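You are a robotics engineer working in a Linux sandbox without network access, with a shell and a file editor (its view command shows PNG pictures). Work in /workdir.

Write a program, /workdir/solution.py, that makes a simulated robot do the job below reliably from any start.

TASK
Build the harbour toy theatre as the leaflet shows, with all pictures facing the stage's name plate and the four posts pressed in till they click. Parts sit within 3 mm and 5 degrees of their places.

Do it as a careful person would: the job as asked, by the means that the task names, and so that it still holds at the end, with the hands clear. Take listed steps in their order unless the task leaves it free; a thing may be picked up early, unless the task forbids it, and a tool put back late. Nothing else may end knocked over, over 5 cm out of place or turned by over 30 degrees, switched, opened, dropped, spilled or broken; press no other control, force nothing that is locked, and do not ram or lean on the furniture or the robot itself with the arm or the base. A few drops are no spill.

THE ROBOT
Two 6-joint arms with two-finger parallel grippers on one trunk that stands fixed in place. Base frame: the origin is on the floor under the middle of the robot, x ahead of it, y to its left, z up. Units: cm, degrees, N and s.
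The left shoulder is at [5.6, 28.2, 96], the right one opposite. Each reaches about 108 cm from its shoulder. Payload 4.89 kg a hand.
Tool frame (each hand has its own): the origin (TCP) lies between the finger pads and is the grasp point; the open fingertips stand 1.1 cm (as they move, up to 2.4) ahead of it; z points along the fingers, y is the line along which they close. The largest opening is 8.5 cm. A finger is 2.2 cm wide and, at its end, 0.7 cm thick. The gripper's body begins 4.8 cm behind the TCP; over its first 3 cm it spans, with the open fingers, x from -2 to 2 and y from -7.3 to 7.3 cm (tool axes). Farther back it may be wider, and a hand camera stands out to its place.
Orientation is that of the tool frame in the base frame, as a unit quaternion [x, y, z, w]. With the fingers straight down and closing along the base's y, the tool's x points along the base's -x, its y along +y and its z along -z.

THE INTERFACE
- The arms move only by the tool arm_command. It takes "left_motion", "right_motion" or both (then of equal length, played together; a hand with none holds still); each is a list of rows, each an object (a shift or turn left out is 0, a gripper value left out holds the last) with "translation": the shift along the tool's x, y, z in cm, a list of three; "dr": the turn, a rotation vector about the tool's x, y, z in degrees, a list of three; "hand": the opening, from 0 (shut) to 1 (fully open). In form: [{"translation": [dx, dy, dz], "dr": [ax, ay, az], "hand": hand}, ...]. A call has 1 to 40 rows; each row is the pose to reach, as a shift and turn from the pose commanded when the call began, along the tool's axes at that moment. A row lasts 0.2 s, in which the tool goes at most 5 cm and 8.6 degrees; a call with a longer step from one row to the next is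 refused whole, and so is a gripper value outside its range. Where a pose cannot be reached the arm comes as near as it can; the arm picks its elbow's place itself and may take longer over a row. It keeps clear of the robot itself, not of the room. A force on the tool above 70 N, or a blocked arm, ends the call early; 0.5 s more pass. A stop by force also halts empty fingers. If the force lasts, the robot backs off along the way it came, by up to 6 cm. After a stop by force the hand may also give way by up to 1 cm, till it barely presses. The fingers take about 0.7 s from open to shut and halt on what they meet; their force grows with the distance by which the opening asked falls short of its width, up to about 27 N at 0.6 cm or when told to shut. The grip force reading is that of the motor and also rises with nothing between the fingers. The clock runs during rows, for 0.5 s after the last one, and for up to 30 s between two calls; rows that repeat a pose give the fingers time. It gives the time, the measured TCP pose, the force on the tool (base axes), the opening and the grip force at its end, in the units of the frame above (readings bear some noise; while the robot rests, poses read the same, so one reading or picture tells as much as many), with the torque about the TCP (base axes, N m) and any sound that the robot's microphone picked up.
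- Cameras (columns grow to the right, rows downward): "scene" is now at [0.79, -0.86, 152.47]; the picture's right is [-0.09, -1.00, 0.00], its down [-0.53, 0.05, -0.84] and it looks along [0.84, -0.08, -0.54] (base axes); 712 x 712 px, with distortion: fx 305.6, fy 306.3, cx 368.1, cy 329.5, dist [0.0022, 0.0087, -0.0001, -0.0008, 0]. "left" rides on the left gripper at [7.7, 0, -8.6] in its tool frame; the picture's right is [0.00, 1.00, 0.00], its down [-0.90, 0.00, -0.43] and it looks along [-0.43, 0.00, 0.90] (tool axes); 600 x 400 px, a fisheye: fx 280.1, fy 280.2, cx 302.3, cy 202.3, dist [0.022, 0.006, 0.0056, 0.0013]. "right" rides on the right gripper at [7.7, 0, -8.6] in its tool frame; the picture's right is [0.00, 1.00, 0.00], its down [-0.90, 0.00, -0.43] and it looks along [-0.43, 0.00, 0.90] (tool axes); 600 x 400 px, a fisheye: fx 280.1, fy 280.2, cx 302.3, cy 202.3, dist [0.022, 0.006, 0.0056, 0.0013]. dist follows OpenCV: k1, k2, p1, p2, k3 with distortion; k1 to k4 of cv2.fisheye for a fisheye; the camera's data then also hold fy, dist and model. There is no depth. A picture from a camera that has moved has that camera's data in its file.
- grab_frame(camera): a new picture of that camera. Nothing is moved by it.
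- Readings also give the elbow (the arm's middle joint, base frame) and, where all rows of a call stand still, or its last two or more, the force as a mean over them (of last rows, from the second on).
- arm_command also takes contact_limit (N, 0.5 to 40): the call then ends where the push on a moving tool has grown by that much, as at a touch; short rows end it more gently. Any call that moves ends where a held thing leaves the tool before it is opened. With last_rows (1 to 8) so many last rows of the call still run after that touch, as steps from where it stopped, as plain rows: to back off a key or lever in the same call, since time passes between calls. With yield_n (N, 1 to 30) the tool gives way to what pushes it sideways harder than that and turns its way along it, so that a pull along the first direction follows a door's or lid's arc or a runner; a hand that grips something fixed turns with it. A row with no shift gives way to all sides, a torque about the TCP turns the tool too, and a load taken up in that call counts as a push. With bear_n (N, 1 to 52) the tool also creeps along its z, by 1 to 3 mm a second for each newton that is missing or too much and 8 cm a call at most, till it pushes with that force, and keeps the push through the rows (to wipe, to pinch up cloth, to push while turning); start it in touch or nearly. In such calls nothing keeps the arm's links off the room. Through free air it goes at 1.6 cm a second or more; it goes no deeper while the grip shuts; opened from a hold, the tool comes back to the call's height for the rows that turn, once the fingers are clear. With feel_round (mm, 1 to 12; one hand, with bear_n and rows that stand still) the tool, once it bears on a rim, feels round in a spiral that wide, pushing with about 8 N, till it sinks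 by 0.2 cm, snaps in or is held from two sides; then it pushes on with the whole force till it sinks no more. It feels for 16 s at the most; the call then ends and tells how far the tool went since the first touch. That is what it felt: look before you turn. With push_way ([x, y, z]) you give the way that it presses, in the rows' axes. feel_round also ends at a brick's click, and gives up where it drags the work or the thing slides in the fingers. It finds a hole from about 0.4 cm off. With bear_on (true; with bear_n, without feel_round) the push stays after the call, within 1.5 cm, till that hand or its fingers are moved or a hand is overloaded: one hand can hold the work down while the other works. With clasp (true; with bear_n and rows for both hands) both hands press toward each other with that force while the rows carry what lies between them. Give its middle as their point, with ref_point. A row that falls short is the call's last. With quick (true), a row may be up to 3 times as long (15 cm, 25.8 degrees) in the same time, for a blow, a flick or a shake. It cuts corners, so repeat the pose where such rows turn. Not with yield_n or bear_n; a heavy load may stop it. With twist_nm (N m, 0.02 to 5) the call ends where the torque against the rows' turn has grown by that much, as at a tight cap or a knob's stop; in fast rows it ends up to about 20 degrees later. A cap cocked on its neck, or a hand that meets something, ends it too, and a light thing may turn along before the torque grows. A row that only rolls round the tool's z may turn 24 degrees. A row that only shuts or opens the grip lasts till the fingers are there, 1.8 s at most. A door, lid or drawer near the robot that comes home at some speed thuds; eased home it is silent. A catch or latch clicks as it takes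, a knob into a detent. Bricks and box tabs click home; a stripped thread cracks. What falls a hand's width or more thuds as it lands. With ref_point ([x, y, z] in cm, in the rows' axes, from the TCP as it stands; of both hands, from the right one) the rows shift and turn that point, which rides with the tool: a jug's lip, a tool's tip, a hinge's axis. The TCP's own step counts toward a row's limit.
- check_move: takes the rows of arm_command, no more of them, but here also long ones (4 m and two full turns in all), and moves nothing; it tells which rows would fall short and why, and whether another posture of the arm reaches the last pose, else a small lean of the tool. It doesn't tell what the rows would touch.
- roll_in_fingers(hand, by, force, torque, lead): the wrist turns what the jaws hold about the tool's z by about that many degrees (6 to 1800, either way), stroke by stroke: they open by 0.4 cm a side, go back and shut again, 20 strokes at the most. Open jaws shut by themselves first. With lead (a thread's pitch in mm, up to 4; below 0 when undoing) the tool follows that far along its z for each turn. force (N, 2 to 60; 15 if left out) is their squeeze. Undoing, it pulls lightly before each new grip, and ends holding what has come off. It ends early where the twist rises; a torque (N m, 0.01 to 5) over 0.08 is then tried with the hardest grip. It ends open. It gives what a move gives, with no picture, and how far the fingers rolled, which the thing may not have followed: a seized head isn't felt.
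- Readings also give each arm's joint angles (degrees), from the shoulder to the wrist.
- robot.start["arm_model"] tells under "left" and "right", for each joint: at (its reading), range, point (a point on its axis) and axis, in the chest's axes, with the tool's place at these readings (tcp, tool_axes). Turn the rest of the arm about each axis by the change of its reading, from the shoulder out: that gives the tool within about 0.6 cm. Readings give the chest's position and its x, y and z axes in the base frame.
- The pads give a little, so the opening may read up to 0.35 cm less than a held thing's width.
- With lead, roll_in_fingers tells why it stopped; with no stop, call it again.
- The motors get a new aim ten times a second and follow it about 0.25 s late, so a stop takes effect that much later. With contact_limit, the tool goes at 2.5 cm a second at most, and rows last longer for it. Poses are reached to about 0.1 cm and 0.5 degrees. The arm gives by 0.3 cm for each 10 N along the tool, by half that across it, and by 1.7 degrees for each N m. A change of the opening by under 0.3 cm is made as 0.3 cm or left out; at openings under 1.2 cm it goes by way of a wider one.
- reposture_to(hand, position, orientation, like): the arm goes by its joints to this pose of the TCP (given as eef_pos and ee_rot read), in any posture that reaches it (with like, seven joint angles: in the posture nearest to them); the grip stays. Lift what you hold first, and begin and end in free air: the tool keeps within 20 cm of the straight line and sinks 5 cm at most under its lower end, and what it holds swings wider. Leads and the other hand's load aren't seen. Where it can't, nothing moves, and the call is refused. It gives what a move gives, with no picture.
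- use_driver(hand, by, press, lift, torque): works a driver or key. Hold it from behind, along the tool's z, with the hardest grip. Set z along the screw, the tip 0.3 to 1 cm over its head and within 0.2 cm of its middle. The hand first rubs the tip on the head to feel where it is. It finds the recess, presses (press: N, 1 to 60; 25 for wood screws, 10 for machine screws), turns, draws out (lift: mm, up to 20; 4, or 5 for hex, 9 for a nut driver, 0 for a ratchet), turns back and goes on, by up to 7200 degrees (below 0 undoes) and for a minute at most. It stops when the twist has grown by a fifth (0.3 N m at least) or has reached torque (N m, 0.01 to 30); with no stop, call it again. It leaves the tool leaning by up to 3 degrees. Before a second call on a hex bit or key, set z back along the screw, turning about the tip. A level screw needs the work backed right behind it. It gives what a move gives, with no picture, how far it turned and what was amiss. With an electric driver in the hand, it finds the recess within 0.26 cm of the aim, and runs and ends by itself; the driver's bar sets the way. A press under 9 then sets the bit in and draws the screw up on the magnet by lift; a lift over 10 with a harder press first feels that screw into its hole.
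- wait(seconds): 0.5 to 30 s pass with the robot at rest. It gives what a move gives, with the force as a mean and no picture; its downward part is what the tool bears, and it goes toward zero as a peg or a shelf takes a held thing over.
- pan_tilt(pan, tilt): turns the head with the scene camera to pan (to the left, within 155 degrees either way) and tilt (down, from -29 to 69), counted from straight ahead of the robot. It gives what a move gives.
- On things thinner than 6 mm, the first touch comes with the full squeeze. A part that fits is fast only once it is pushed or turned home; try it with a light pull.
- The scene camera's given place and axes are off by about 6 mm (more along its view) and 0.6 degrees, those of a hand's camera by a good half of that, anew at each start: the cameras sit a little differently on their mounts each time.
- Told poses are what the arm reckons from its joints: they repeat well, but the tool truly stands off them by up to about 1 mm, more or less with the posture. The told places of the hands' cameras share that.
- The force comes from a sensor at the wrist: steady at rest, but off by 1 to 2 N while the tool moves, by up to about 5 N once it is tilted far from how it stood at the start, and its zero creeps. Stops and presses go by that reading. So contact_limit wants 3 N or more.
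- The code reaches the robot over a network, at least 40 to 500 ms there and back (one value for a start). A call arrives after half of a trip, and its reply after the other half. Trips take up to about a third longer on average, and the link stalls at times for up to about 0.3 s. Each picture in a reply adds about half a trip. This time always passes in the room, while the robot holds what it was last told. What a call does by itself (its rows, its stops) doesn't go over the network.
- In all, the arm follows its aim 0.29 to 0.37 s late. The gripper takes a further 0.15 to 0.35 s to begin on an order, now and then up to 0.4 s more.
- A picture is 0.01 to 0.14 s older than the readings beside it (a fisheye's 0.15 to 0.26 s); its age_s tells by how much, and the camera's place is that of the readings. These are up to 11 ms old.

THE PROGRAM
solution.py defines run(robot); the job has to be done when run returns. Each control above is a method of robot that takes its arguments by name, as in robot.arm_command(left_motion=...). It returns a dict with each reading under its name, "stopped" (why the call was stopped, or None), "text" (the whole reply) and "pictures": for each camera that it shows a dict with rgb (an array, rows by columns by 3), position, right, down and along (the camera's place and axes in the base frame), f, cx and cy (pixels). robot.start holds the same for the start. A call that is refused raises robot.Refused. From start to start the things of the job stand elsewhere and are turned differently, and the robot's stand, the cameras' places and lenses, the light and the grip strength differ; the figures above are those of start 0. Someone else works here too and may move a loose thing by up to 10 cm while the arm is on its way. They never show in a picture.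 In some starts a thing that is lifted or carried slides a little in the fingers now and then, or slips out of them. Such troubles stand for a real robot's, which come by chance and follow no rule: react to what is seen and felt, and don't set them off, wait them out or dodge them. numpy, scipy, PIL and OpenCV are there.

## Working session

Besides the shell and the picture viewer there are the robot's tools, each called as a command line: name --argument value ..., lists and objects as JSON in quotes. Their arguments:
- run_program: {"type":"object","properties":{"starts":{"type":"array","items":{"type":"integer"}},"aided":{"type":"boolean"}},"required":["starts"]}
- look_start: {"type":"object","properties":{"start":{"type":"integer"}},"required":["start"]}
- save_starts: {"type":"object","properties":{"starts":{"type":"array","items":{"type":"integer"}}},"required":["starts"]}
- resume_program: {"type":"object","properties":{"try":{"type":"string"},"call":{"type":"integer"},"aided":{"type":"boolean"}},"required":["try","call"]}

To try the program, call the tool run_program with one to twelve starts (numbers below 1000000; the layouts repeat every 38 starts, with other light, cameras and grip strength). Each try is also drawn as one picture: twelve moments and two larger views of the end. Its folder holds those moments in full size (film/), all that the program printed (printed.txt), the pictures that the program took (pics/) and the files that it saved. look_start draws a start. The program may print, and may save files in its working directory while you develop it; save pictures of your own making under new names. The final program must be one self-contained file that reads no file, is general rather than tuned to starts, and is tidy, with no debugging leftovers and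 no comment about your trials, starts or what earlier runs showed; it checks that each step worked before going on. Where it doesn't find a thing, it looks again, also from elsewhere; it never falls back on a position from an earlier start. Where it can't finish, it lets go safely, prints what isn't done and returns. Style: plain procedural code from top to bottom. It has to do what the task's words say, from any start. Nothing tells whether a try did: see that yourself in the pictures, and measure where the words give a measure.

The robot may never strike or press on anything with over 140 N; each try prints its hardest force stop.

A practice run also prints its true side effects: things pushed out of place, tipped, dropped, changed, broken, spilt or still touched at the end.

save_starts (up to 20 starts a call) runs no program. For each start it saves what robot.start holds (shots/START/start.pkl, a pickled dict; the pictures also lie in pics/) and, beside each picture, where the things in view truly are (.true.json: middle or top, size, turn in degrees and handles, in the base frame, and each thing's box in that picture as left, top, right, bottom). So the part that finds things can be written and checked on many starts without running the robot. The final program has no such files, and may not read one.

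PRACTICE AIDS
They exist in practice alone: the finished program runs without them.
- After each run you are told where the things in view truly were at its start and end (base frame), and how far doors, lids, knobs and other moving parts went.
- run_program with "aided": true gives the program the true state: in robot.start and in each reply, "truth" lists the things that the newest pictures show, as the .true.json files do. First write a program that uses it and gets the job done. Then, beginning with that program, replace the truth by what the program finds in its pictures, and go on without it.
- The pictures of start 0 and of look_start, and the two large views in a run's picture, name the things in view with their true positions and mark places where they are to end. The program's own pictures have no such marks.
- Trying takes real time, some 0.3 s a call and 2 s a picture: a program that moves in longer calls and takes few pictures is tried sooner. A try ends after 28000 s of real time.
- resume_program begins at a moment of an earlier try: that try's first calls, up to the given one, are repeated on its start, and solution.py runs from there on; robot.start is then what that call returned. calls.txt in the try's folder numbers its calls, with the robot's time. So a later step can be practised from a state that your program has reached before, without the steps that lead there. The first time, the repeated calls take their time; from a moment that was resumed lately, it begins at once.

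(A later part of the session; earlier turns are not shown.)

```bash
cd /workdir; cat src/a_shapes.py src/b_vision.py
```

```text
"""Builds the harbour toy theatre: six flats, four posts, two rails and two beams, in the leaflet's order.

Every thing is a small model of coloured faces that is matched to the pictures. Poses are 4 x 4 matrices in the
base frame; lengths are in cm and angles in degrees.
"""
import itertools

import cv2
import numpy as np
from scipy.spatial import KDTree
from scipy.spatial.transform import Rotation

TABLE_Z = 74.0
STAGE_HEIGHT = 2.0
SLOT_PITCH, SLOT_DEPTH = 2.1, 1.2
HOLE_X, HOLE_Y = 10.5, 5.8
PEG_LENGTH, POST_BODY, POST_LENGTH = 1.2, 15.0, 18.5
BAR_HEIGHT = 0.9
CAMERA_IN_TOOL = np.array([7.7, 0.0, -8.6])

GREY, NAVY = (100, 105, 100), (42, 50, 75)
WOOD, PINE, OAK = (225, 190, 110), (205, 165, 100), (165, 118, 62)
DARK, RIM, BACK, WHITE = (22, 18, 16), (105, 70, 45), (150, 115, 75), (190, 178, 150)
RED, GOLD, YELLOW, ROOF = (165, 32, 28), (205, 150, 45), (185, 145, 20), (120, 28, 18)
HIDDEN = (np.nan,) * 3


# ---------------------------------------------------------------- poses

def pose(x=0.0, y=0.0, z=0.0, yaw=0.0, pitch=0.0, roll=0.0):
    matrix = np.eye(4)
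    matrix[:3, :3] = Rotation.from_euler("ZYX", [yaw, pitch, roll], degrees=True).as_matrix()
    matrix[:3, 3] = x, y, z
    return matrix


def offsets(steps):
    """Poses from rows of a shift and a rotation vector."""
    steps = np.asarray(steps, float)
    matrix = np.zeros(steps.shape[:-1] + (4, 4))
    matrix[..., :3, :3] = Rotation.from_rotvec(steps[..., 3:], degrees=True).as_matrix()
    matrix[..., :3, 3] = steps[..., :3]
    matrix[..., 3, 3] = 1
    return matrix


def between(first, second):
    """The shift and rotation vector, in the first pose's axes, that lead to the second."""
    matrix = np.linalg.solve(first, second)
    return np.r_[matrix[:3, 3], Rotation.from_matrix(matrix[:3, :3]).as_rotvec(degrees=True)]


def carried(matrix, points):
    return np.asarray(points, float) @ matrix[:3, :3].T + matrix[:3, 3]


def best_of(candidates):
    """The candidate with the highest merit; each is a tuple that begins with its merit."""
    return max(candidates, key=lambda candidate: candidate[0])


def unit(vectors):
    return vectors / np.maximum(np.linalg.norm(vectors, axis=-1, keepdims=True), 1e-12)


def wrapped(angle, middle=0.0, period=360.0):
    return (angle - middle + period / 2) % period - period / 2 + middle


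def bearing(vector):
    return np.degrees(np.arctan2(vector[1], vector[0]))


def level(angle):
    return np.array([np.cos(np.radians(angle)), np.sin(np.radians(angle)), 0.0])


# ---------------------------------------------------------------- shapes

LYING, STANDING, SIDEWAYS = pose(), pose(roll=90), pose(yaw=90, roll=90)
FLIPS = np.array([pose(), pose(yaw=180), pose(pitch=180), pose(roll=180)])


def rectangle(left, right, low, high):
    return [(left, low), (right, low), (right, high), (left, high)]


def disc(x, y, radius, corners=12):
    return [np.array([x, y]) + radius * level(360 * (i + 0.5) / corners)[:2] for i in range(corners)]


def paint(outline, height, colour, plane=LYING):
    """One face from an anticlockwise outline, as a list of (corners, colour)."""
    return [(carried(plane, [(a, b, height) for a, b in outline]), colour)]


def prism(outline, low, high, colour, plane=LYING, top=None, bottom=None):
    lower, upper = (carried(plane, [(a, b, c) for a, b in outline]) for c in (low, high))
    sides = [(np.array([lower[i - 1], lower[i], upper[i], upper[i - 1]]), colour) for i in range(len(outline))]
    return sides + [(upper, top or colour), (lower[::-1], bottom or colour)]


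def inside(outline, u, v):
    (u0, v0), (u1, v1) = outline.T[:, :, None], np.roll(outline, 1, 0).T[:, :, None]
    return (((v0 > v) != (v1 > v)) & (u < u0 + (v - v0) * (u1 - u0) / (v1 - v0 + 1e-12))).sum(0) % 2 == 1


def skin_of(face, spacing):
    """Rows of points spread over a face, each with its outward normal times its area, and its colour."""
    basis, height, outline, colour = face
    counts = np.ceil(np.ptp(outline, axis=0) / spacing).clip(1).astype(int)
    cell = np.ptp(outline, axis=0) / counts
    grid = outline.min(0) + (np.indices(counts).reshape(2, -1).T + 0.5) * cell
    points = grid[inside(outline, *grid.T)] @ basis[:2] + height * basis[2]
    return np.c_[points, np.tile(np.r_[basis[2] * cell.prod(), colour], (len(points), 1))]


def shape(faces, spacing=0.6):
    """Prepares faces for ray casting, and samples them and their edges."""
    prepared, edges = [], {}
    for corners, colour in faces:
        following = np.roll(corners, -1, 0)
        normal = unit(np.cross(corners, following).sum(0))
        first = unit(corners[1] - corners[0])
        basis = np.array([first, np.cross(normal, first), normal])
        prepared.append((basis, corners[0] @ normal, corners @ basis[:2].T, colour))
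        edges.update({frozenset((tuple(a.round(3)), tuple(b.round(3)))): (a, b) for a, b in zip(corners, following)})
    points, spans = [], []
    for a, b in edges.values():
        count = int(np.ceil(np.linalg.norm(b - a) / spacing))
        points += [a + (b - a) * (i + 0.5) / count for i in range(count)]
        spans += [(b - a) / count] * count
    skin = np.concatenate([skin_of(face, spacing) for face in prepared])
    return {"faces": prepared, "points": np.array(points), "spans": np.array(spans), "skin": skin,
            "colours": np.unique(skin[:, 6:], axis=0)}


def flat_faces(skyline, colour, patches=()):
    """A flat with its origin in the middle of its lower edge and its picture toward -y."""
    faces = prism([(-8.5, 0), (8.5, 0)] + list(skyline)[::-1], -0.2, 0.2, RIM, STANDING, colour, BACK)
    for layer, (outline, tint) in enumerate(patches):
        faces += paint(outline, 0.201 + layer * 1e-4, tint, STANDING)
    return faces


def wavy(mean, swing, crest, period, slope=0.0):
    xs = np.linspace(-8.5, 8.5, 25)
    return list(zip(xs, mean + slope * xs + swing * np.cos(2 * np.pi * (xs - crest) / period)))


def lines_below(skyline, drops, colour):
    """Painted lines that follow a skyline."""
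    return [([(x, z - drop - 0.12) for x, z in skyline] + [(x, z - drop + 0.12) for x, z in skyline[::-1]], colour)
            for drop in drops]


def wave_faces(skyline, colour, drops, foam):
    return flat_faces(skyline, colour, lines_below(skyline, drops, foam))


def boat_faces():
    hull = [(-5.8, 2.8), (0.6, 2.8), (1.9, 5.6), (-7.0, 5.6)]
    jib, mainsail = [(-6.3, 6.05), (-2.85, 6.05), (-2.85, 10.6)], [(-2.45, 6.05), (1.5, 6.05), (-2.45, 11.5)]
    faces = flat_faces([(-8.5, 3.2), (8.5, 3.2)], (25, 85, 115))
    for outline, colour in ((hull, RED), (jib, WHITE), (mainsail, RED), (rectangle(-2.85, -2.45, 5.6, 11.8), NAVY)):
        faces += prism(outline, -0.2, 0.202, RIM, STANDING, colour, BACK)
    return faces


def houses_faces():
    skyline, patches = [(-8.5, 6.6), (-1.9, 6.6)], []
    for left, eaves, colour in ((-1.9, 7.4, YELLOW), (0.7, 8.8, WHITE), (3.3, 8.0, (180, 100, 12)), (5.9, 9.4, YELLOW)):
        roof = [(left, eaves), (left + 1.3, eaves + 1.3), (left + 2.6, eaves)]
        skyline += roof
        patches += [(rectangle(left, left + 2.6, 1.0, eaves), colour), (roof[::-1], ROOF)]
    return flat_faces(skyline, (165, 125, 55), patches)


def lighthouse_faces():
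    def storey(low, high):
        below, above = (1.1 - (h - 9.0) * 0.095 for h in (low, high))
        return [(-5.7 - below, low), (-5.7 + below, low), (-5.7 + above, high), (-5.7 - above, high)]

    faces = wave_faces(wavy(8.8, 1.2, -5.0, 20.4), (45, 100, 30), [0.9], (80, 125, 42))
    faces += prism(storey(9.0, 13.2), -0.2, 0.202, RIM, STANDING, WHITE, BACK)
    faces += prism([(-6.5, 13.2), (-4.9, 13.2), (-5.7, 14.3)], -0.2, 0.202, RIM, STANDING, RED, BACK)
    for low in (9.84, 11.52):
        faces += paint(storey(low, low + 0.84), 0.203, RED, STANDING)
    return faces


def stage_faces():
    """The stage with its origin in the middle of its top and its name plate toward -y."""
    faces = prism(rectangle(-12.5, 12.5, -7.5, 7.5), -STAGE_HEIGHT, 0, NAVY)
    faces += prism(rectangle(-8.6, 8.6, -7.501, 7.501), -SLOT_DEPTH, 0.001, WOOD)
    for slot in range(6):
        y = (slot - 2.5) * SLOT_PITCH
        faces += paint(rectangle(-8.6, 8.6, y - 0.22, y + 0.22), 0.002, DARK)
    for x, y in itertools.product((-HOLE_X, HOLE_X), (-HOLE_Y, HOLE_Y)):
        faces += paint(disc(x, y, 0.52), 0.002, (12, 14, 20))
    return faces


def holder_faces():
    faces = prism(rectangle(-9.7, 9.7, -10.2, 10.2), 0, 0.6, BACK, top=OAK)
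    for left, right in ((-9.7, -8.7), (-6, 6), (8.7, 9.7)):
        faces += prism(rectangle(left, right, -10.2, 10.2), 0.6, 1.85, RIM, top=PINE)
    for y in 3.5 * (np.arange(6) - 2.5):
        faces += paint(rectangle(-6, 6, y - 0.22, y + 0.22), 1.851, (70, 45, 20))
    return faces


def tray_faces():
    faces = prism(rectangle(-14.7, 14.7, -13.6, 13.6), 0, 0.4, OAK)
    for side in (-1, 1):
        faces += prism(rectangle(side * 14.5 - 0.2, side * 14.5 + 0.2, -13.6, 13.6), 0.4, 1.6, OAK)
        faces += prism(rectangle(-14.7, 14.7, side * 13.4 - 0.2, side * 13.4 + 0.2), 0.4, 1.6, OAK)
    return faces + prism(rectangle(-11, 11, -11.4, -8.4), 0.4, 1.6, OAK, top=WOOD)


def post_faces():
    """A post with its origin at its lower tip."""
    shoulder = PEG_LENGTH + POST_BODY
    faces = prism(disc(0, 0, 0.5), 0.1, PEG_LENGTH, WOOD) + prism(disc(0, 0, 0.33), shoulder, POST_LENGTH - 0.1, WOOD)
    faces += prism(disc(0, 0, 0.81), PEG_LENGTH, shoulder, RED)
    for low in (1.95, 15.0):
        faces += prism(disc(0, 0, 0.83), low, low + 0.45, GOLD)
    return faces


def bar_faces(length, hole, colour):
    """A rail or beam with its origin in the middle of its underside."""
    faces = prism(rectangle(-length / 2, length / 2, -1, 1), 0, BAR_HEIGHT, colour)
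    for x in (-hole, hole):
        faces += prism(disc(x, 0, 0.41), -0.001, BAR_HEIGHT + 0.001, DARK)[-2:]
    return faces


def sunburst_faces():
    crest = [(8.25 * x, BAR_HEIGHT + 3.6 * y) for x, y, _ in map(level, np.linspace(0, 180, 17))]
    return bar_faces(25, HOLE_X, RED) + prism(crest, 0.45, 0.85, RIM, STANDING, (185, 95, 28), BACK)


def fingertips(width):
    """How far the fingertips stand ahead of the TCP at an opening."""
    return 2.45 - 1.35 * (width / 8.5) ** 2


def gripper_faces(width):
    """The gripper's outline with its camera, a little oversize."""
    tip, half = fingertips(width), width / 2
    faces = prism(rectangle(-1.7, 1.7, -4, 4), -7, -4.7, HIDDEN) + prism(rectangle(-3.9, 3.9, -4, 4), -16, -6.5, HIDDEN)
    faces += prism(rectangle(6, 10, -2.2, 2.2), -12.5, -8.2, HIDDEN)
    links = [(half - 0.1, tip - 3.4), (1.0, -5.0), (7.3, -5.0), (half + 3.4, tip - 4.7), (half + 1.6, tip - 3.4)]
    for plane in (SIDEWAYS, pose(yaw=180) @ SIDEWAYS):
        faces += prism(rectangle(half, half + 0.9, tip - 3.8, tip + 0.15), -1.2, 1.2, HIDDEN, plane)
        faces += prism(links, -1.7, 1.7, HIDDEN, plane)
    return faces


# ---------------------------------------------------------------- vision

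scene = []
lenses = {name: np.zeros(10) for name in ("scene", "left", "right")}


def add_thing(name, faces, where, on=None, **more):
    thing = {"name": name, **shape(faces), "pose": where, "on": on, **more}
    scene.append(thing)
    return thing


def load_of(thing):
    return [other for other in scene if other["on"] is thing]


def put(thing, where):
    """Notes a thing's new pose; what rides on it goes along."""
    for other in load_of(thing):
        put(other, where @ np.linalg.solve(thing["pose"], other["pose"]))
    thing["pose"] = where


def surface(thing):
    """Points all over a thing, in its own axes."""
    return np.r_[thing["points"], thing["skin"][:, :3]]


def middle_of(thing):
    """The middle of a thing's surface, in its own axes."""
    return np.average(thing["skin"][:, :3], 0, np.linalg.norm(thing["skin"][:, 3:6], axis=1))


def heights(things):
    return np.concatenate([carried(thing["pose"], thing["points"])[:, 2] for thing in things])


def distance_moved(thing, first, second):
    """The longest way that a point of a thing goes between two poses."""
    return np.linalg.norm(carried(first, thing["points"]) - carried(second, thing["points"]), axis=1).max()


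def make_view(name, picture, grippers):
    told = np.eye(4)
    told[:3, :3] = Rotation.from_matrix(np.array([picture[k] for k in ("right", "down", "along")]).T).as_matrix()
    told[:3, 3] = picture["position"]
    return {"name": name, "told": told, "drift": np.zeros(6), "picture": picture, "grippers": grippers,
            "image": picture["rgb"].astype(np.float32)}


def camera_of(view):
    """The camera's pose, focal lengths, centre and radial terms, with the calibration applied."""
    picture, lens = view["picture"], lenses[view["name"]]
    terms = np.array(picture["dist"], float)[:4 if picture["model"] == "fisheye" else 2]
    terms[0] += lens[9] / 100
    focal = np.array([picture["f"], picture["fy"]]) * (1 + lens[6] / 100)
    centre = np.array([picture["cx"], picture["cy"]]) + lens[7:9]
    return view["told"] @ offsets(lens[:6] + view["drift"]), focal, centre, np.r_[terms[::-1], 1]


def project(view, points):
    frame, focal, centre, terms = camera_of(view)
    local = (points - frame[:3, 3]) @ frame[:3, :3]
    aside = np.hypot(local[..., 0], local[..., 1]) + 1e-9
    if view["picture"]["model"] == "fisheye":
        radius = np.arctan2(aside, local[..., 2])
    else:
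        radius = aside / np.maximum(local[..., 2], aside / 10)
    return local[..., :2] * (radius * np.polyval(terms, radius ** 2) / aside)[..., None] * focal + centre


def rays(view, pixels):
    frame, focal, centre, terms = camera_of(view)
    plain = (pixels - centre) / focal
    radius = bent = np.linalg.norm(plain, axis=1)
    for _ in range(8):
        radius = bent / np.polyval(terms, radius ** 2)
    angle = radius if view["picture"]["model"] == "fisheye" else np.arctan(radius)
    return frame[:3, 3], np.c_[unit(plain) * np.sin(angle)[:, None], np.cos(angle)] @ frame[:3, :3].T


def in_picture(view, pixels, margin=6):
    size = np.array(view["image"].shape[1::-1])
    in_frame = ((pixels > margin) & (pixels < size - margin)).all(-1)
    return in_frame & (np.linalg.norm(pixels - size / 2, axis=-1) < size[0] / 2 - margin)


def cast(view, pixels):
    """The distance and colour that the model of the scene shows at these pixels."""
    eye, directions = rays(view, pixels)
    distance = (eye[2] - TABLE_Z) / np.maximum(-directions[:, 2], 0.01)
    colours = np.tile(np.array(GREY, float), (len(pixels), 1))
    for thing in view.get("only", scene) + view["grippers"]:
        origin = (eye - thing["pose"][:3, 3]) @ thing["pose"][:3, :3]
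        local = directions @ thing["pose"][:3, :3]
        box = np.array([thing["points"].min(0) - 0.3, thing["points"].max(0) + 0.3])
        bounds = (box - origin)[:, None] / (local + 1e-12)
        index = np.flatnonzero(bounds.min(0).max(1).clip(0) < bounds.max(0).min(1))
        local = local[index].T
        for basis, height, outline, colour in thing["faces"] if len(index) else ():
< truncated lines 361-431 >
...ifts / reach) ** 2)).argmax(1)
    fine = 0.25 * (before[best] - after[best]) / np.minimum(before[best] - 2 * middle[best] + after[best], -1e-6)
    return shifts[best[1]] + fine.clip(-0.5, 0.5), np.clip(2 * clear[best] - 0.3, 0, 1)


def edge_equations(view, thing, edges, reach):
    """Misses in pixels, their weights, and their slopes by the thing's pose, the camera's pose and the lens."""
    (local, spans, steps, weights), frame = edges, thing["pose"]
    points = carried(frame, local)
    pixels, normals, _ = edge_normals(view, points, spans @ frame[:3, :3].T)
    misses, clear = match_edges(view, pixels, normals, steps, reach)
    slope = ((project(view, points + 1e-3 * np.eye(3)[:, None]) - pixels) * normals).sum(2).T / 1e-3

    def by_pose(matrix):
        return np.c_[slope @ matrix[:3, :3], np.radians(np.cross(points - matrix[:3, 3], slope)) @ matrix[:3, :3]]

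    camera, focal, centre, _ = camera_of(view)
    outward = ((pixels - centre) * normals).sum(1) / 100
    by_lens = np.c_[outward, normals, outward * (((pixels - centre) / focal) ** 2).sum(1)]
    return misses, weights * clear, by_pose(frame), -by_pose(camera), by_lens


def align(views, groups, spreads, drifts=None, lens_spread=0.0, reaches=(6, 4, 2.5, 2)):
    """Moves each group till its edges lie on those in the views, and tells for each what share of them does.

    The spreads say how far each group's pose, each view's pose and the first camera's calibration may be off.
    """
    spread = np.r_[np.ravel(spreads), np.ravel(drifts or [np.zeros(6)] * len(views)), lens_spread * np.ones(10)]
    total, first_view = np.zeros(len(spread)), 6 * len(groups)
    for turn, reach in enumerate(reaches):
        if turn % 2 == 0:
            edges = [[visible_edges(view, group) for group in groups] for view in views]
        blocks, found, expected = [(np.zeros((1, len(spread))), [0], [0])], np.zeros(len(groups)), np.zeros(len(groups))
        for (v, view), (g, group) in itertools.product(enumerate(views), enumerate(groups)):
            if len(edges[v][g][0]):
                misses, weights, by_thing, by_camera, by_lens = edge_equations(view, group[0], edges[v][g], reach)
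                slopes = np.zeros((len(misses), len(spread)))
                slopes[:, 6 * g:][:, :6], slopes[:, first_view + 6 * v:][:, :6] = by_thing, by_camera
                slopes[:, -10:] = np.c_[by_camera, by_lens]
                blocks.append((slopes * spread, misses, weights))
                found[g] += weights[np.abs(misses) < 1.0].sum()
                expected[g] += edges[v][g][3].sum()
        slopes, misses, weights = (np.concatenate(column) for column in zip(*blocks))
        step = np.zeros(len(spread))
        for tolerance in reach * np.geomspace(0.7, 0.25, 8):
            weighted = slopes.T * weights / (1 + ((misses - slopes @ step) / tolerance) ** 2)
            step = np.linalg.solve(weighted @ slopes + np.eye(len(spread)), weighted @ misses - total)
        total += step
        step = step * spread
        for g, group in enumerate(groups):
            put(group[0], group[0]["pose"] @ offsets(step[6 * g:][:6]))
        for v, view in enumerate(views):
            view["drift"] = view["drift"] + step[first_view + 6 * v:][:6]
        lenses[views[0]["name"]] += step[-10:]
    return found / (expected + 10)


def tones(colours):
    """Colours as brightness and two hues, on a scale on which exposure and colour cast only add a constant."""
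    mix = np.array([[0.25, 0.25, 0.25], [0.8, -0.8, 0.0], [0.4, 0.4, -0.8]], np.float32)
    return np.log(np.maximum(colours, 0) + 20) @ mix.T


def colour_dots(view, group, gap):
    """Points on both sides of a group's edges, gap cm from them, in its first thing's axes, with their tones."""
    frame = group[0]["pose"]
    local, spans, _, weights = visible_edges(view, group)
    chosen = np.flatnonzero(np.diff(np.floor(np.r_[0, np.cumsum(weights)] * 120 / max(weights.sum(), 1))))
    points = carried(frame, local[chosen])
    pixels, normals, _ = edge_normals(view, points, spans[chosen] @ frame[:3, :3].T)
    camera, focal = camera_of(view)[:2]
    away = np.linalg.norm(points - camera[:3, 3], axis=1)
    pixels = np.concatenate([pixels + (side * gap * focal[0] / away)[:, None] * normals for side in (-1, -0.4, 0.4, 1)])
    (eye, directions), (distance, colours), away = rays(view, pixels), cast(view, pixels), np.tile(away, 4)
    dots = eye + directions * np.where(np.abs(distance - away) < 4, distance, away)[:, None]
    known = np.isfinite(colours[:, 0])
    return carried(np.linalg.inv(frame), dots[known]), tones(colours[known])


def likeness(view, image, dots, expected, poses):
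    """The correlation between the dots' tones and the picture's, for each of many poses."""
    scores = []
    for some in np.array_split(poses, len(poses) // 1000 + 1):
        pixels = project(view, dots @ some[:, :3, :3].transpose(0, 2, 1) + some[:, None, :3, 3])
        seen = sample(image, pixels)
        seen = (seen - seen.mean(1, keepdims=True)) * in_picture(view, pixels)[..., None]
        scores.append(unit(seen.reshape(len(some), -1)) @ unit((expected - expected.mean(0)).ravel()))
    return np.concatenate(scores)


def search(views, group, span, step):
    """Puts a group where, within a span around its pose, it looks most like the views, and tells how alike they are."""
    start, span = group[0]["pose"], np.array(span, float)
    size = np.linalg.norm(group[0]["points"].std(0))
    steps = np.r_[[step] * 3, [np.degrees(step / size / 1.5)] * 3] * (span > 0)
    counts = np.ceil(span / np.maximum(steps, 1e-9)).astype(int)
    grid = np.array(list(itertools.product(*(range(-n, n + 1) for n in counts)))) * steps
    around = np.array(list(itertools.product(*((-1, 0, 1) if n else (0,) for n in counts))))
    templates = [(view, *colour_dots(view, group, max(1.2 * step, 0.5))) for view in views]
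    templates = [template for template in templates if len(template[1]) > 20]
    if not templates:
        return 0.0
    for _ in range(4):
        scores = 0
        for view, dots, expected in templates:
            camera, focal = camera_of(view)[:2]
            blur = 0.3 * steps[:3].max() * focal[0] / np.linalg.norm(start[:3, 3] - camera[:3, 3])
            image = cv2.GaussianBlur(tones(view["image"]), (0, 0), max(blur, 0.6))
            scores = scores + likeness(view, image, dots, expected, start @ offsets(grid)) / len(templates)
        best = grid[np.argsort(-scores)[:12]]
        steps = steps / 2
        grid = np.unique((best[:, None] + around * steps).reshape(-1, 6).round(6), axis=0)
    put(group[0], start @ offsets(best[0]))
    return scores.max()


def resemblance(views, group):
    return search(views, group, np.zeros(6), 0.4)


def without(view, part):
    """The view, to be compared with the scene as it would be without that part."""
    return {**view, "only": [thing for thing in scene if thing is not part]}


def edge_guesses(views, part, poses):
    """Three distinct ones of many poses in which a part's edges lie best on edges of any colour in the views."""
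    scores, frame, guesses = np.zeros(len(poses)), part["pose"], []
    for view in views:
        local, spans, _, weights = visible_edges({**view, "only": [part], "grippers": []}, [part])
        if not len(local):
            continue
        normals = 1.5 * edge_normals(view, carried(frame, local), spans @ frame[:3, :3].T)[1]
        points = local @ poses[:, :3, :3].transpose(0, 2, 1) + poses[:, None, :3, 3]
        pixels, image = project(view, points), cv2.GaussianBlur(tones(view["image"]), (0, 0), 1.0)
        across, along = (np.linalg.norm(sample(image, pixels + way) - sample(image, pixels - way), axis=2)
                         for way in (normals, normals[:, ::-1] * (1, -1)))
        cells, index = np.unique((pixels / 4).round() @ (4, 4j), return_inverse=True)
        behind = cast(without(view, part), np.c_[cells.real, cells.imag])[0][index].reshape(across.shape)
        in_sight = np.linalg.norm(points - camera_of(view)[0][:3, 3], axis=2) < behind + 0.3
        scores += ((np.tanh((across - along).clip(0) / 0.12) - 0.35) * in_sight * in_picture(view, pixels)) @ weights
    for where in poses[np.argsort(-scores)[:600]]:
        if len(guesses) < 3 and all(distance_moved(part, where, guess) > 0.8 for guess in guesses):
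            guesses.append(where)
    return guesses


def presence(views, part):
    """How much more the views look like the scene with the part than like the scene without it (about 0 to 1)."""
    points = carried(part["pose"], surface(part))
    points, gains = points + np.random.default_rng(0).normal(0, 0.4, points.shape), []
    for view in views:
        pixels = project(view, points)
        colours = [sample(view["image"], pixels[None])[0], cast(view, pixels)[1], cast(without(view, part), pixels)[1]]
        usable = in_picture(view, pixels) & np.isfinite(colours[2][:, 0])
        if usable.any():
            shades = tones(np.array(colours)[:, usable])
            seen, present, absent = (unit((shade - shade.mean(0)).ravel()) for shade in shades)
            gains.append(seen @ (present - absent))
    return sum(gains) / len(views)


def changes(before, after, part):
    """Half-size maps of how likely each of a part's colours has come to a pixel, and of the known scene's distance."""
    images = [cv2.GaussianBlur(view["image"], (0, 0), 1.0) for view in (before, after)]
    pixels = np.indices(np.array(images[1].shape[:2]) // 2)[::-1].transpose(1, 2, 0) * 2 + 0.5
    flat = pixels.reshape(-1, 2)
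    (eye, directions), (distance, colours) = rays(after, flat), cast(after, flat)
    vacated = cast({**after, "grippers": after["grippers"] + [{**part, "pose": part["origin"]}]}, flat)[0] < distance
    vacated, around = vacated.reshape(pixels.shape[:2]), np.ones((3, 3), np.uint8)
    points = (eye + distance[:, None] * directions).reshape(*pixels.shape[:2], 3)
    table = ((colours == GREY).all(1).reshape(vacated.shape) & (np.abs(points[..., :2] - (75, 0)) < (25, 50)).all(2))
    old, new = sample(images[0], project(before, points)), sample(images[1], pixels)
    old, new = (tones(image * GREY / np.median(image[table], axis=0)) for image in (old, new))
    least, most = (old + cv2.erode(old, around)) / 2, (old + cv2.dilate(old, around)) / 2
    change = (new - np.clip(new, least, most)) / (0.06, 0.03, 0.03)
    change[..., 0] = np.maximum(change[..., 0], -change[..., 0] / 4)
    changed = 1 - np.exp(-(change ** 2).sum(2) / 2)
    bordering = cv2.dilate(np.uint8(vacated), around) > 0
    changed = np.select([vacated, bordering], [0.85 - 0.35 * changed, 0.3 + 0.3 * changed], changed)
    maps = []
    for colour in part["colours"]:
        misfits = [(((new - tones(colour * gain)) / (0.2, 0.1, 0.1)) ** 2).sum(2) for gain in np.geomspace(0.3, 3, 9)]
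        maps.append(2 * changed - 1.6 + 0.6 * np.exp(-np.min(misfits, axis=0) / 4))
    usable = in_picture(after, flat) & np.isfinite(colours[:, 0])
    return {"view": after, "maps": np.array(maps), "distance": (distance * usable).reshape(changed.shape)}


def change_at(change, points):
    """Where points fall in the maps of a change, whether they are in sight, and the way to the camera."""
    column, row = (project(change["view"], points) / 2 + 0.25).astype(int).T
    cells = row.T.clip(0, change["distance"].shape[0] - 1), column.T.clip(0, change["distance"].shape[1] - 1)
    way = camera_of(change["view"])[0][:3, 3] - points
    away = np.linalg.norm(way, axis=-1)
    return cells, away < change["distance"][cells] + 0.5, way / away[..., None]


def overlap(pair, part, poses, every=1):
    """How well the part covers what has changed, for each of many poses."""
    areas = np.linalg.norm(part["skin"][:, 3:6], axis=1)
    skin = part["skin"][np.searchsorted(np.cumsum(areas), (np.arange(0, 300, every) + 0.5) * areas.sum() / 300)]
    tint = (skin[:, None, 6:] == part["colours"]).all(2).argmax(1)
    turns = poses[:, :3, :3].transpose(0, 2, 1)
    points, normals = skin[:, :3] @ turns + poses[:, None, :3, 3], unit(skin[:, 3:6]) @ turns
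    total = -0.5 * (TABLE_Z - 0.2 - points[..., 2].min(1)).clip(0)
    for change in pair:
        cells, in_sight, way = change_at(change, points)
        total = total + (change["maps"][(tint, *cells)] * in_sight * (normals * way).sum(2).clip(0)).mean(1)
    return total


def likely_poses(pair, part, ruled_out=()):
    """Poses in which a part best covers what has changed, the best first, away from the places that are ruled out."""
    random, middle = np.random.default_rng(0), pose(*-middle_of(part))
    spots = carried(middle, part["skin"][:, :3])

    def scores(poses, every):
        return overlap(pair, part, poses @ middle, every)

    def climb(poses, sizes):
        for size in sizes:
            steps = random.normal(size=(len(poses) * 40, 6)) * (random.random((len(poses) * 40, 6)) < 0.5)
            steps[::40] = 0
            tried = np.repeat(poses, 40, 0) @ offsets(steps * size * (1, 1, 1, 9, 9, 9))
            rated = scores(tried, 3 if size > 0.5 else 1).reshape(-1, 40)
            poses = tried[rated.argmax(1) + 40 * np.arange(len(poses))]
        return poses, rated.max(1)

    def distinct(poses, rated, count, gap):
        order, kept = np.argsort(-rated), []
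        marks = (spots[::len(spots) // 12] @ poses[:, :3, :3].transpose(0, 2, 1) + poses[:, None, :3, 3])[order]
        while len(kept) < count and len(order):
            kept.append(poses[order[0]])
            far = np.linalg.norm(marks - marks[0], axis=2).mean(1) > gap
            order, marks = order[far], marks[far]
        return np.array(kept)

    anchors = np.c_[random.uniform((44, -55), (105, 45), (600000, 2)), TABLE_Z + 0.3 + 22 * random.random(600000) ** 3]
    support = 0
    for change in pair:
        cells, in_sight, _ = change_at(change, anchors)
        support = support + cv2.GaussianBlur(change["maps"].max(0), (0, 0), 0.8)[cells] * in_sight
    for spot in ruled_out:
        support = support - 2 * (np.linalg.norm((anchors - spot)[:, :2], axis=1) < 16)
    anchors = anchors[random.choice(np.argsort(-support)[:600], 24000)]
    poses = offsets(np.c_[anchors, np.zeros((len(anchors), 2)), random.uniform(0, 360, len(anchors))])
    resting = Rotation.create_group("O")[random.integers(24, size=len(poses) // 2)]
    leaning = Rotation.random(len(poses) // 2, random)
    poses[:, :3, :3] = poses[:, :3, :3] @ np.r_[resting.as_matrix(), leaning.as_matrix()]
    poses[:, :3, 3] -= np.einsum("nij,nj->ni", poses[:, :3, :3], random.choice(spots, len(poses)))
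    rated = np.concatenate([scores(some, 3) for some in np.array_split(poses, 12)])
    poses = distinct(*climb(distinct(poses, rated, 48, 3.0), np.geomspace(2.5, 0.55, 14)), 6, 3.0)
    poses, rated = climb((poses[:, None] @ FLIPS).reshape(-1, 4, 4), np.geomspace(1.5, 0.1, 20))
    return distinct(poses, rated, 8, 0.8) @ middle
```

```bash
cd /workdir; sed -n 98,175p src/b_vision.py; cat src/c_motion.py
```

```text
        index = np.flatnonzero(bounds.min(0).max(1).clip(0) < bounds.max(0).min(1))
        local = local[index].T
        for basis, height, outline, colour in thing["faces"] if len(index) else ():
            start = basis @ origin
            if start[2] <= height:
                continue
            way = basis @ local
            length = (height - start[2]) / np.minimum(way[2], -1e-9)
            u, v = start[:2, None] + length * way[:2]
            (left, low), (right, high) = outline.min(0), outline.max(0)
            near = np.flatnonzero((u > left) & (u < right) & (v > low) & (v < high) & (length < distance[index]))
            if len(near):
                hit = near[inside(outline, u[near], v[near])]
                distance[index[hit]], colours[index[hit]] = length[hit], colour
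    return distance, colours


def edge_normals(view, points, spans):
    pixels = project(view, points)
    along = (project(view, points + 0.02 * spans) - pixels) / 0.02
    return pixels, unit(along[:, ::-1] * (-1, 1)), np.linalg.norm(along, axis=1)


def both_sides(view, pixels, normals, gap):
    distance, colours = cast(view, np.r_[pixels - gap * normals, pixels + gap * normals])
    return distance.reshape(2, -1), colours.reshape(2, -1, 3)


def relit(colours, seen):
    """The model's colours, each made as bright as the picture is where it should show."""
    lit = colours.copy()
    for colour in np.unique(colours[np.isfinite(colours[..., 0])], axis=0):
        same = (colours == colour).all(2)
        lit[same] *= np.median(seen[same].sum(1)) / colour.sum()
    return lit


def visible_edges(view, group):
    """A group's edges that should show: points and spans in its first thing's axes, colour steps and weights."""
    points = np.concatenate([carried(thing["pose"], thing["points"]) for thing in group])
    spans = np.concatenate([thing["spans"] @ thing["pose"][:3, :3].T for thing in group])
    pixels, normals, lengths = edge_normals(view, points, spans)
    keep = np.flatnonzero(in_picture(view, pixels) & (lengths > 0.3))
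    distance, colours = both_sides(view, pixels[keep], normals[keep], 0.05)
    unhidden = distance.min(0) > np.linalg.norm(points[keep] - camera_of(view)[0][:3, 3], axis=1) - 0.3
    keep = keep[unhidden & (np.abs(colours[1] - colours[0]).sum(1) > 1)]
    colours = both_sides(view, pixels[keep], normals[keep], 1.3)[1]
    if view.get("relit") and len(keep):
        colours = relit(colours, sample(view["image"], pixels[keep] + np.multiply.outer((-2, 2), normals[keep])))
    steps = colours[1] - colours[0]
    strong = np.linalg.norm(steps, axis=1) > 30
    keep, frame = keep[strong], group[0]["pose"]
    return (carried(np.linalg.inv(frame), points[keep]), spans[keep] @ frame[:3, :3], steps[strong],
            np.minimum(lengths[keep] / 4, 1))


def sample(image, pixels):
    pixels = pixels.astype(np.float32)
    return cv2.remap(image, pixels[..., 0], pixels[..., 1], cv2.INTER_CUBIC, borderMode=cv2.BORDER_REPLICATE)


def match_edges(view, pixels, normals, steps, reach):
    """How far along its normal each expected colour step lies in the picture, and how clearly it shows (0 to 1)."""
    shifts = np.arange(-reach - 2, reach + 2.01, 0.5)
    lines = pixels[:, None] + shifts[:, None] * normals[:, None]
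    profile = sum(sample(view["image"], lines + k * normals[:, None, ::-1] * (1, -1)) for k in (-1, 0, 1)) / 3
    change = profile[:, 2:] - profile[:, :-2]
    change = (change[:, :-2] + 2 * change[:, 1:-1] + change[:, 2:]) / 4
    slope = np.einsum("nsc,nc->ns", change, unit(steps))
    before, middle, after, shifts = slope[:, :-2], slope[:, 1:-1], slope[:, 2:], shifts[3:-3]
    clear = np.clip(middle / (0.25 * np.linalg.norm(steps, axis=1))[:, None], 0, 1.5)
    clear *= (middle >= before) & (middle > after)
    clear *= (middle / (np.linalg.norm(change[:, 1:-1], axis=2) + 1e-6)) ** 2
    best = np.arange(len(pixels)), (clear * np.exp(-(shifts / reach) ** 2)).argmax(1)
    fine = 0.25 * (before[best] - after[best]) / np.minimum(before[best] - 2 * middle[best] + after[best], -1e-6)
    return shifts[best[1]] + fine.clip(-0.5, 0.5), np.clip(2 * clear[best] - 0.3, 0, 1)


# ---------------------------------------------------------------- motion

SIDES = {"left": 1, "right": -1}
OTHER = {"left": "right", "right": "left"}
CLEARANCE = 4.5
GIVE = 0.04

robot = None
readings, sounds = {}, []
hands = {side: {"pose": pose()} for side in SIDES}


class Trouble(Exception):
    """A step did not work."""


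def note(reply):
    readings.update(reply)
    sounds.extend(line for line in reply.get("text", "").splitlines() if line.startswith("heard"))
    for side in SIDES:
        tool = pose(*reply[side + "_eef_pos"])
        tool[:3, :3] = Rotation.from_quat(reply[side + "_ee_rot"]).as_matrix()
        put(hands[side], tool)
    return reply


def connect(the_robot):
    global robot
    robot = the_robot
    note(robot.start)


def tool_of(side):
    return hands[side]["pose"]


def look(name):
    grippers = [{**shape(gripper_faces(readings[side + "_width"]), 10), "pose": tool_of(side)} for side in SIDES]
    return make_view(name, robot.grab_frame(camera=name)["pictures"][name], grippers)


def fingers_down(point, yaw, lean=0.0):
    return pose(*point, yaw, 180 - lean)


def raised(where, height):
    return pose(z=height) @ where


def backed(tool, distance):
    return tool @ pose(z=-distance)


def at_height(where, z):
    return raised(where, z - where[2, 3])


def from_shoulder(side, point):
    return np.asarray(point) - (6.0, 42.0 * SIDES[side], 96.0)


def arm_bearing(side, tool):
    """The way that the arm's plane points; the wrist lies 24.2 behind the TCP and 13.4 beside that plane."""
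    wrist = from_shoulder(side, tool[:3, 3] - 24.2 * tool[:3, 2])
    return bearing(wrist) + SIDES[side] * np.degrees(np.arcsin(13.4 / max(np.hypot(*wrist[:2]), 13.4)))


def spare_reach(side, tool):
    """By how much the upper arm and forearm (81.7 together) are longer than this pose needs."""
    across = level(arm_bearing(side, tool) + 90)
    wrist = from_shoulder(side, tool[:3, 3] - 24.2 * tool[:3, 2])
    return 81.7 - np.linalg.norm(wrist + SIDES[side] * 13.4 * across - 10 * unit(np.cross(tool[:3, 2], across)))


def within_reach(side, tool, spare=1.0):
    """The pose, leaned outward about the TCP as far as the arm needs to get there."""
    axis = level(bearing(from_shoulder(side, tool[:3, 3])) - 90) @ tool[:3, :3]
    for lean in np.arange(0, 40, 0.5):
        leaned = tool @ offsets(np.r_[0, 0, 0, lean * axis])
        if spare_reach(side, leaned) > spare:
            return leaned
    raise Trouble(f"the {side} arm can't reach {tool[:3, 3].round()}")


def wrist_turn(side, tool):
    """How far the wrist is turned from the middle of its range at this pose."""
    return bearing(np.cross(level(arm_bearing(side, tool) + 90), tool[:3, 2]) @ tool[:3, :2])


def command(side, poses, opening=None, **options):
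    """One arm command through these poses of the tool."""
    steps = [between(tool_of(side), where) for where in poses]
    rows = [{"translation": step[:3].tolist(), "dr": step[3:].tolist()} for step in steps]
    if opening is not None:
        rows[0]["hand"] = opening / 8.5
    return note(robot.arm_command(**{side + "_motion": rows}, **options))


def glide(side, target, opening=None, pace=1.0, **options):
    """Eases the tool straight to a pose, turning it the way round that the wrist allows."""
    start = tool_of(side)
    shift = target[:3, 3] - start[:3, 3]
    tilt = Rotation.align_vectors(target[:3, 2] @ start[:3, :3], (0, 0, 1))[0].as_rotvec(degrees=True)
    first, last = (wrist_turn(side, where) + arm_bearing(side, where) for where in (start, target))
    turn = wrapped(between(start @ offsets(np.r_[0, 0, 0, tilt]), target)[5], first - last)

    def part_way(share):
        return pose(*share * shift) @ start @ offsets(np.r_[0, 0, 0, share * tilt]) @ pose(yaw=share * turn)

    count = int(max(np.linalg.norm(shift) / 3.0, np.hypot(turn, np.linalg.norm(tilt)) / 5.2) / pace) + 2
    if count > 32:
        glide(side, part_way(0.5), opening, pace, **options)
        return readings if readings["stopped"] else glide(side, target, opening, pace, **options)
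    shares = (1 - np.cos(np.linspace(0, np.pi, count + 1)[1:])) / 2
    return command(side, [part_way(share) for share in shares] + [target] * 2, opening, **options)


def move(side, target, opening=None, pace=1.0, **options):
    """Goes through free air, leaning the tool where the arm is too short, and checks that it got there."""
    target = within_reach(side, target, 0.3)
    glide(side, target, opening, pace, **options)
    if readings["stopped"] or np.linalg.norm(between(tool_of(side), target)[:3]) > 1.0:
        raise Trouble(f"the {side} arm fell short of {target[:3, 3].round()}: {readings['stopped']}")


def clear_z():
    """The height at which an empty hand passes over everything."""
    resting = [thing for thing in scene if not any(thing["on"] is hand for hand in hands.values())]
    return max(heights(resting).max() + 4, TABLE_Z + 23)


def travel(side, target, opening=None):
    """Goes up to a clear height, across, and down to a pose."""
    z = clear_z()
    if tool_of(side)[2, 3] < z - 0.5:
        move(side, at_height(tool_of(side), z))
    move(side, at_height(target, max(z, target[2, 3])), opening)
    if target[2, 3] < z - 0.5:
        move(side, target)


def set_opening(side, opening):
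    return command(side, [tool_of(side)] * 4, opening)


def park(side):
    rest = fingers_down((42, 56 * SIDES[side], TABLE_Z + 31), 0)
    if np.abs(between(tool_of(side), rest)).max() > 2:
        travel(side, rest, 8.5)


def aimed(point, yaw, distance, lean=0.0, roll=0.0, ahead=12.0):
    """The tool's pose from which its camera sees a point at that distance, that many degrees off the fingers' way."""
    tool = pose(yaw=yaw, roll=roll) @ pose(pitch=180 - lean)
    line = np.array([-np.sin(np.radians(ahead)), 0, np.cos(np.radians(ahead))])
    tool[:3, 3] = point - tool[:3, :3] @ (CAMERA_IN_TOOL + distance * line)
    return tool
```

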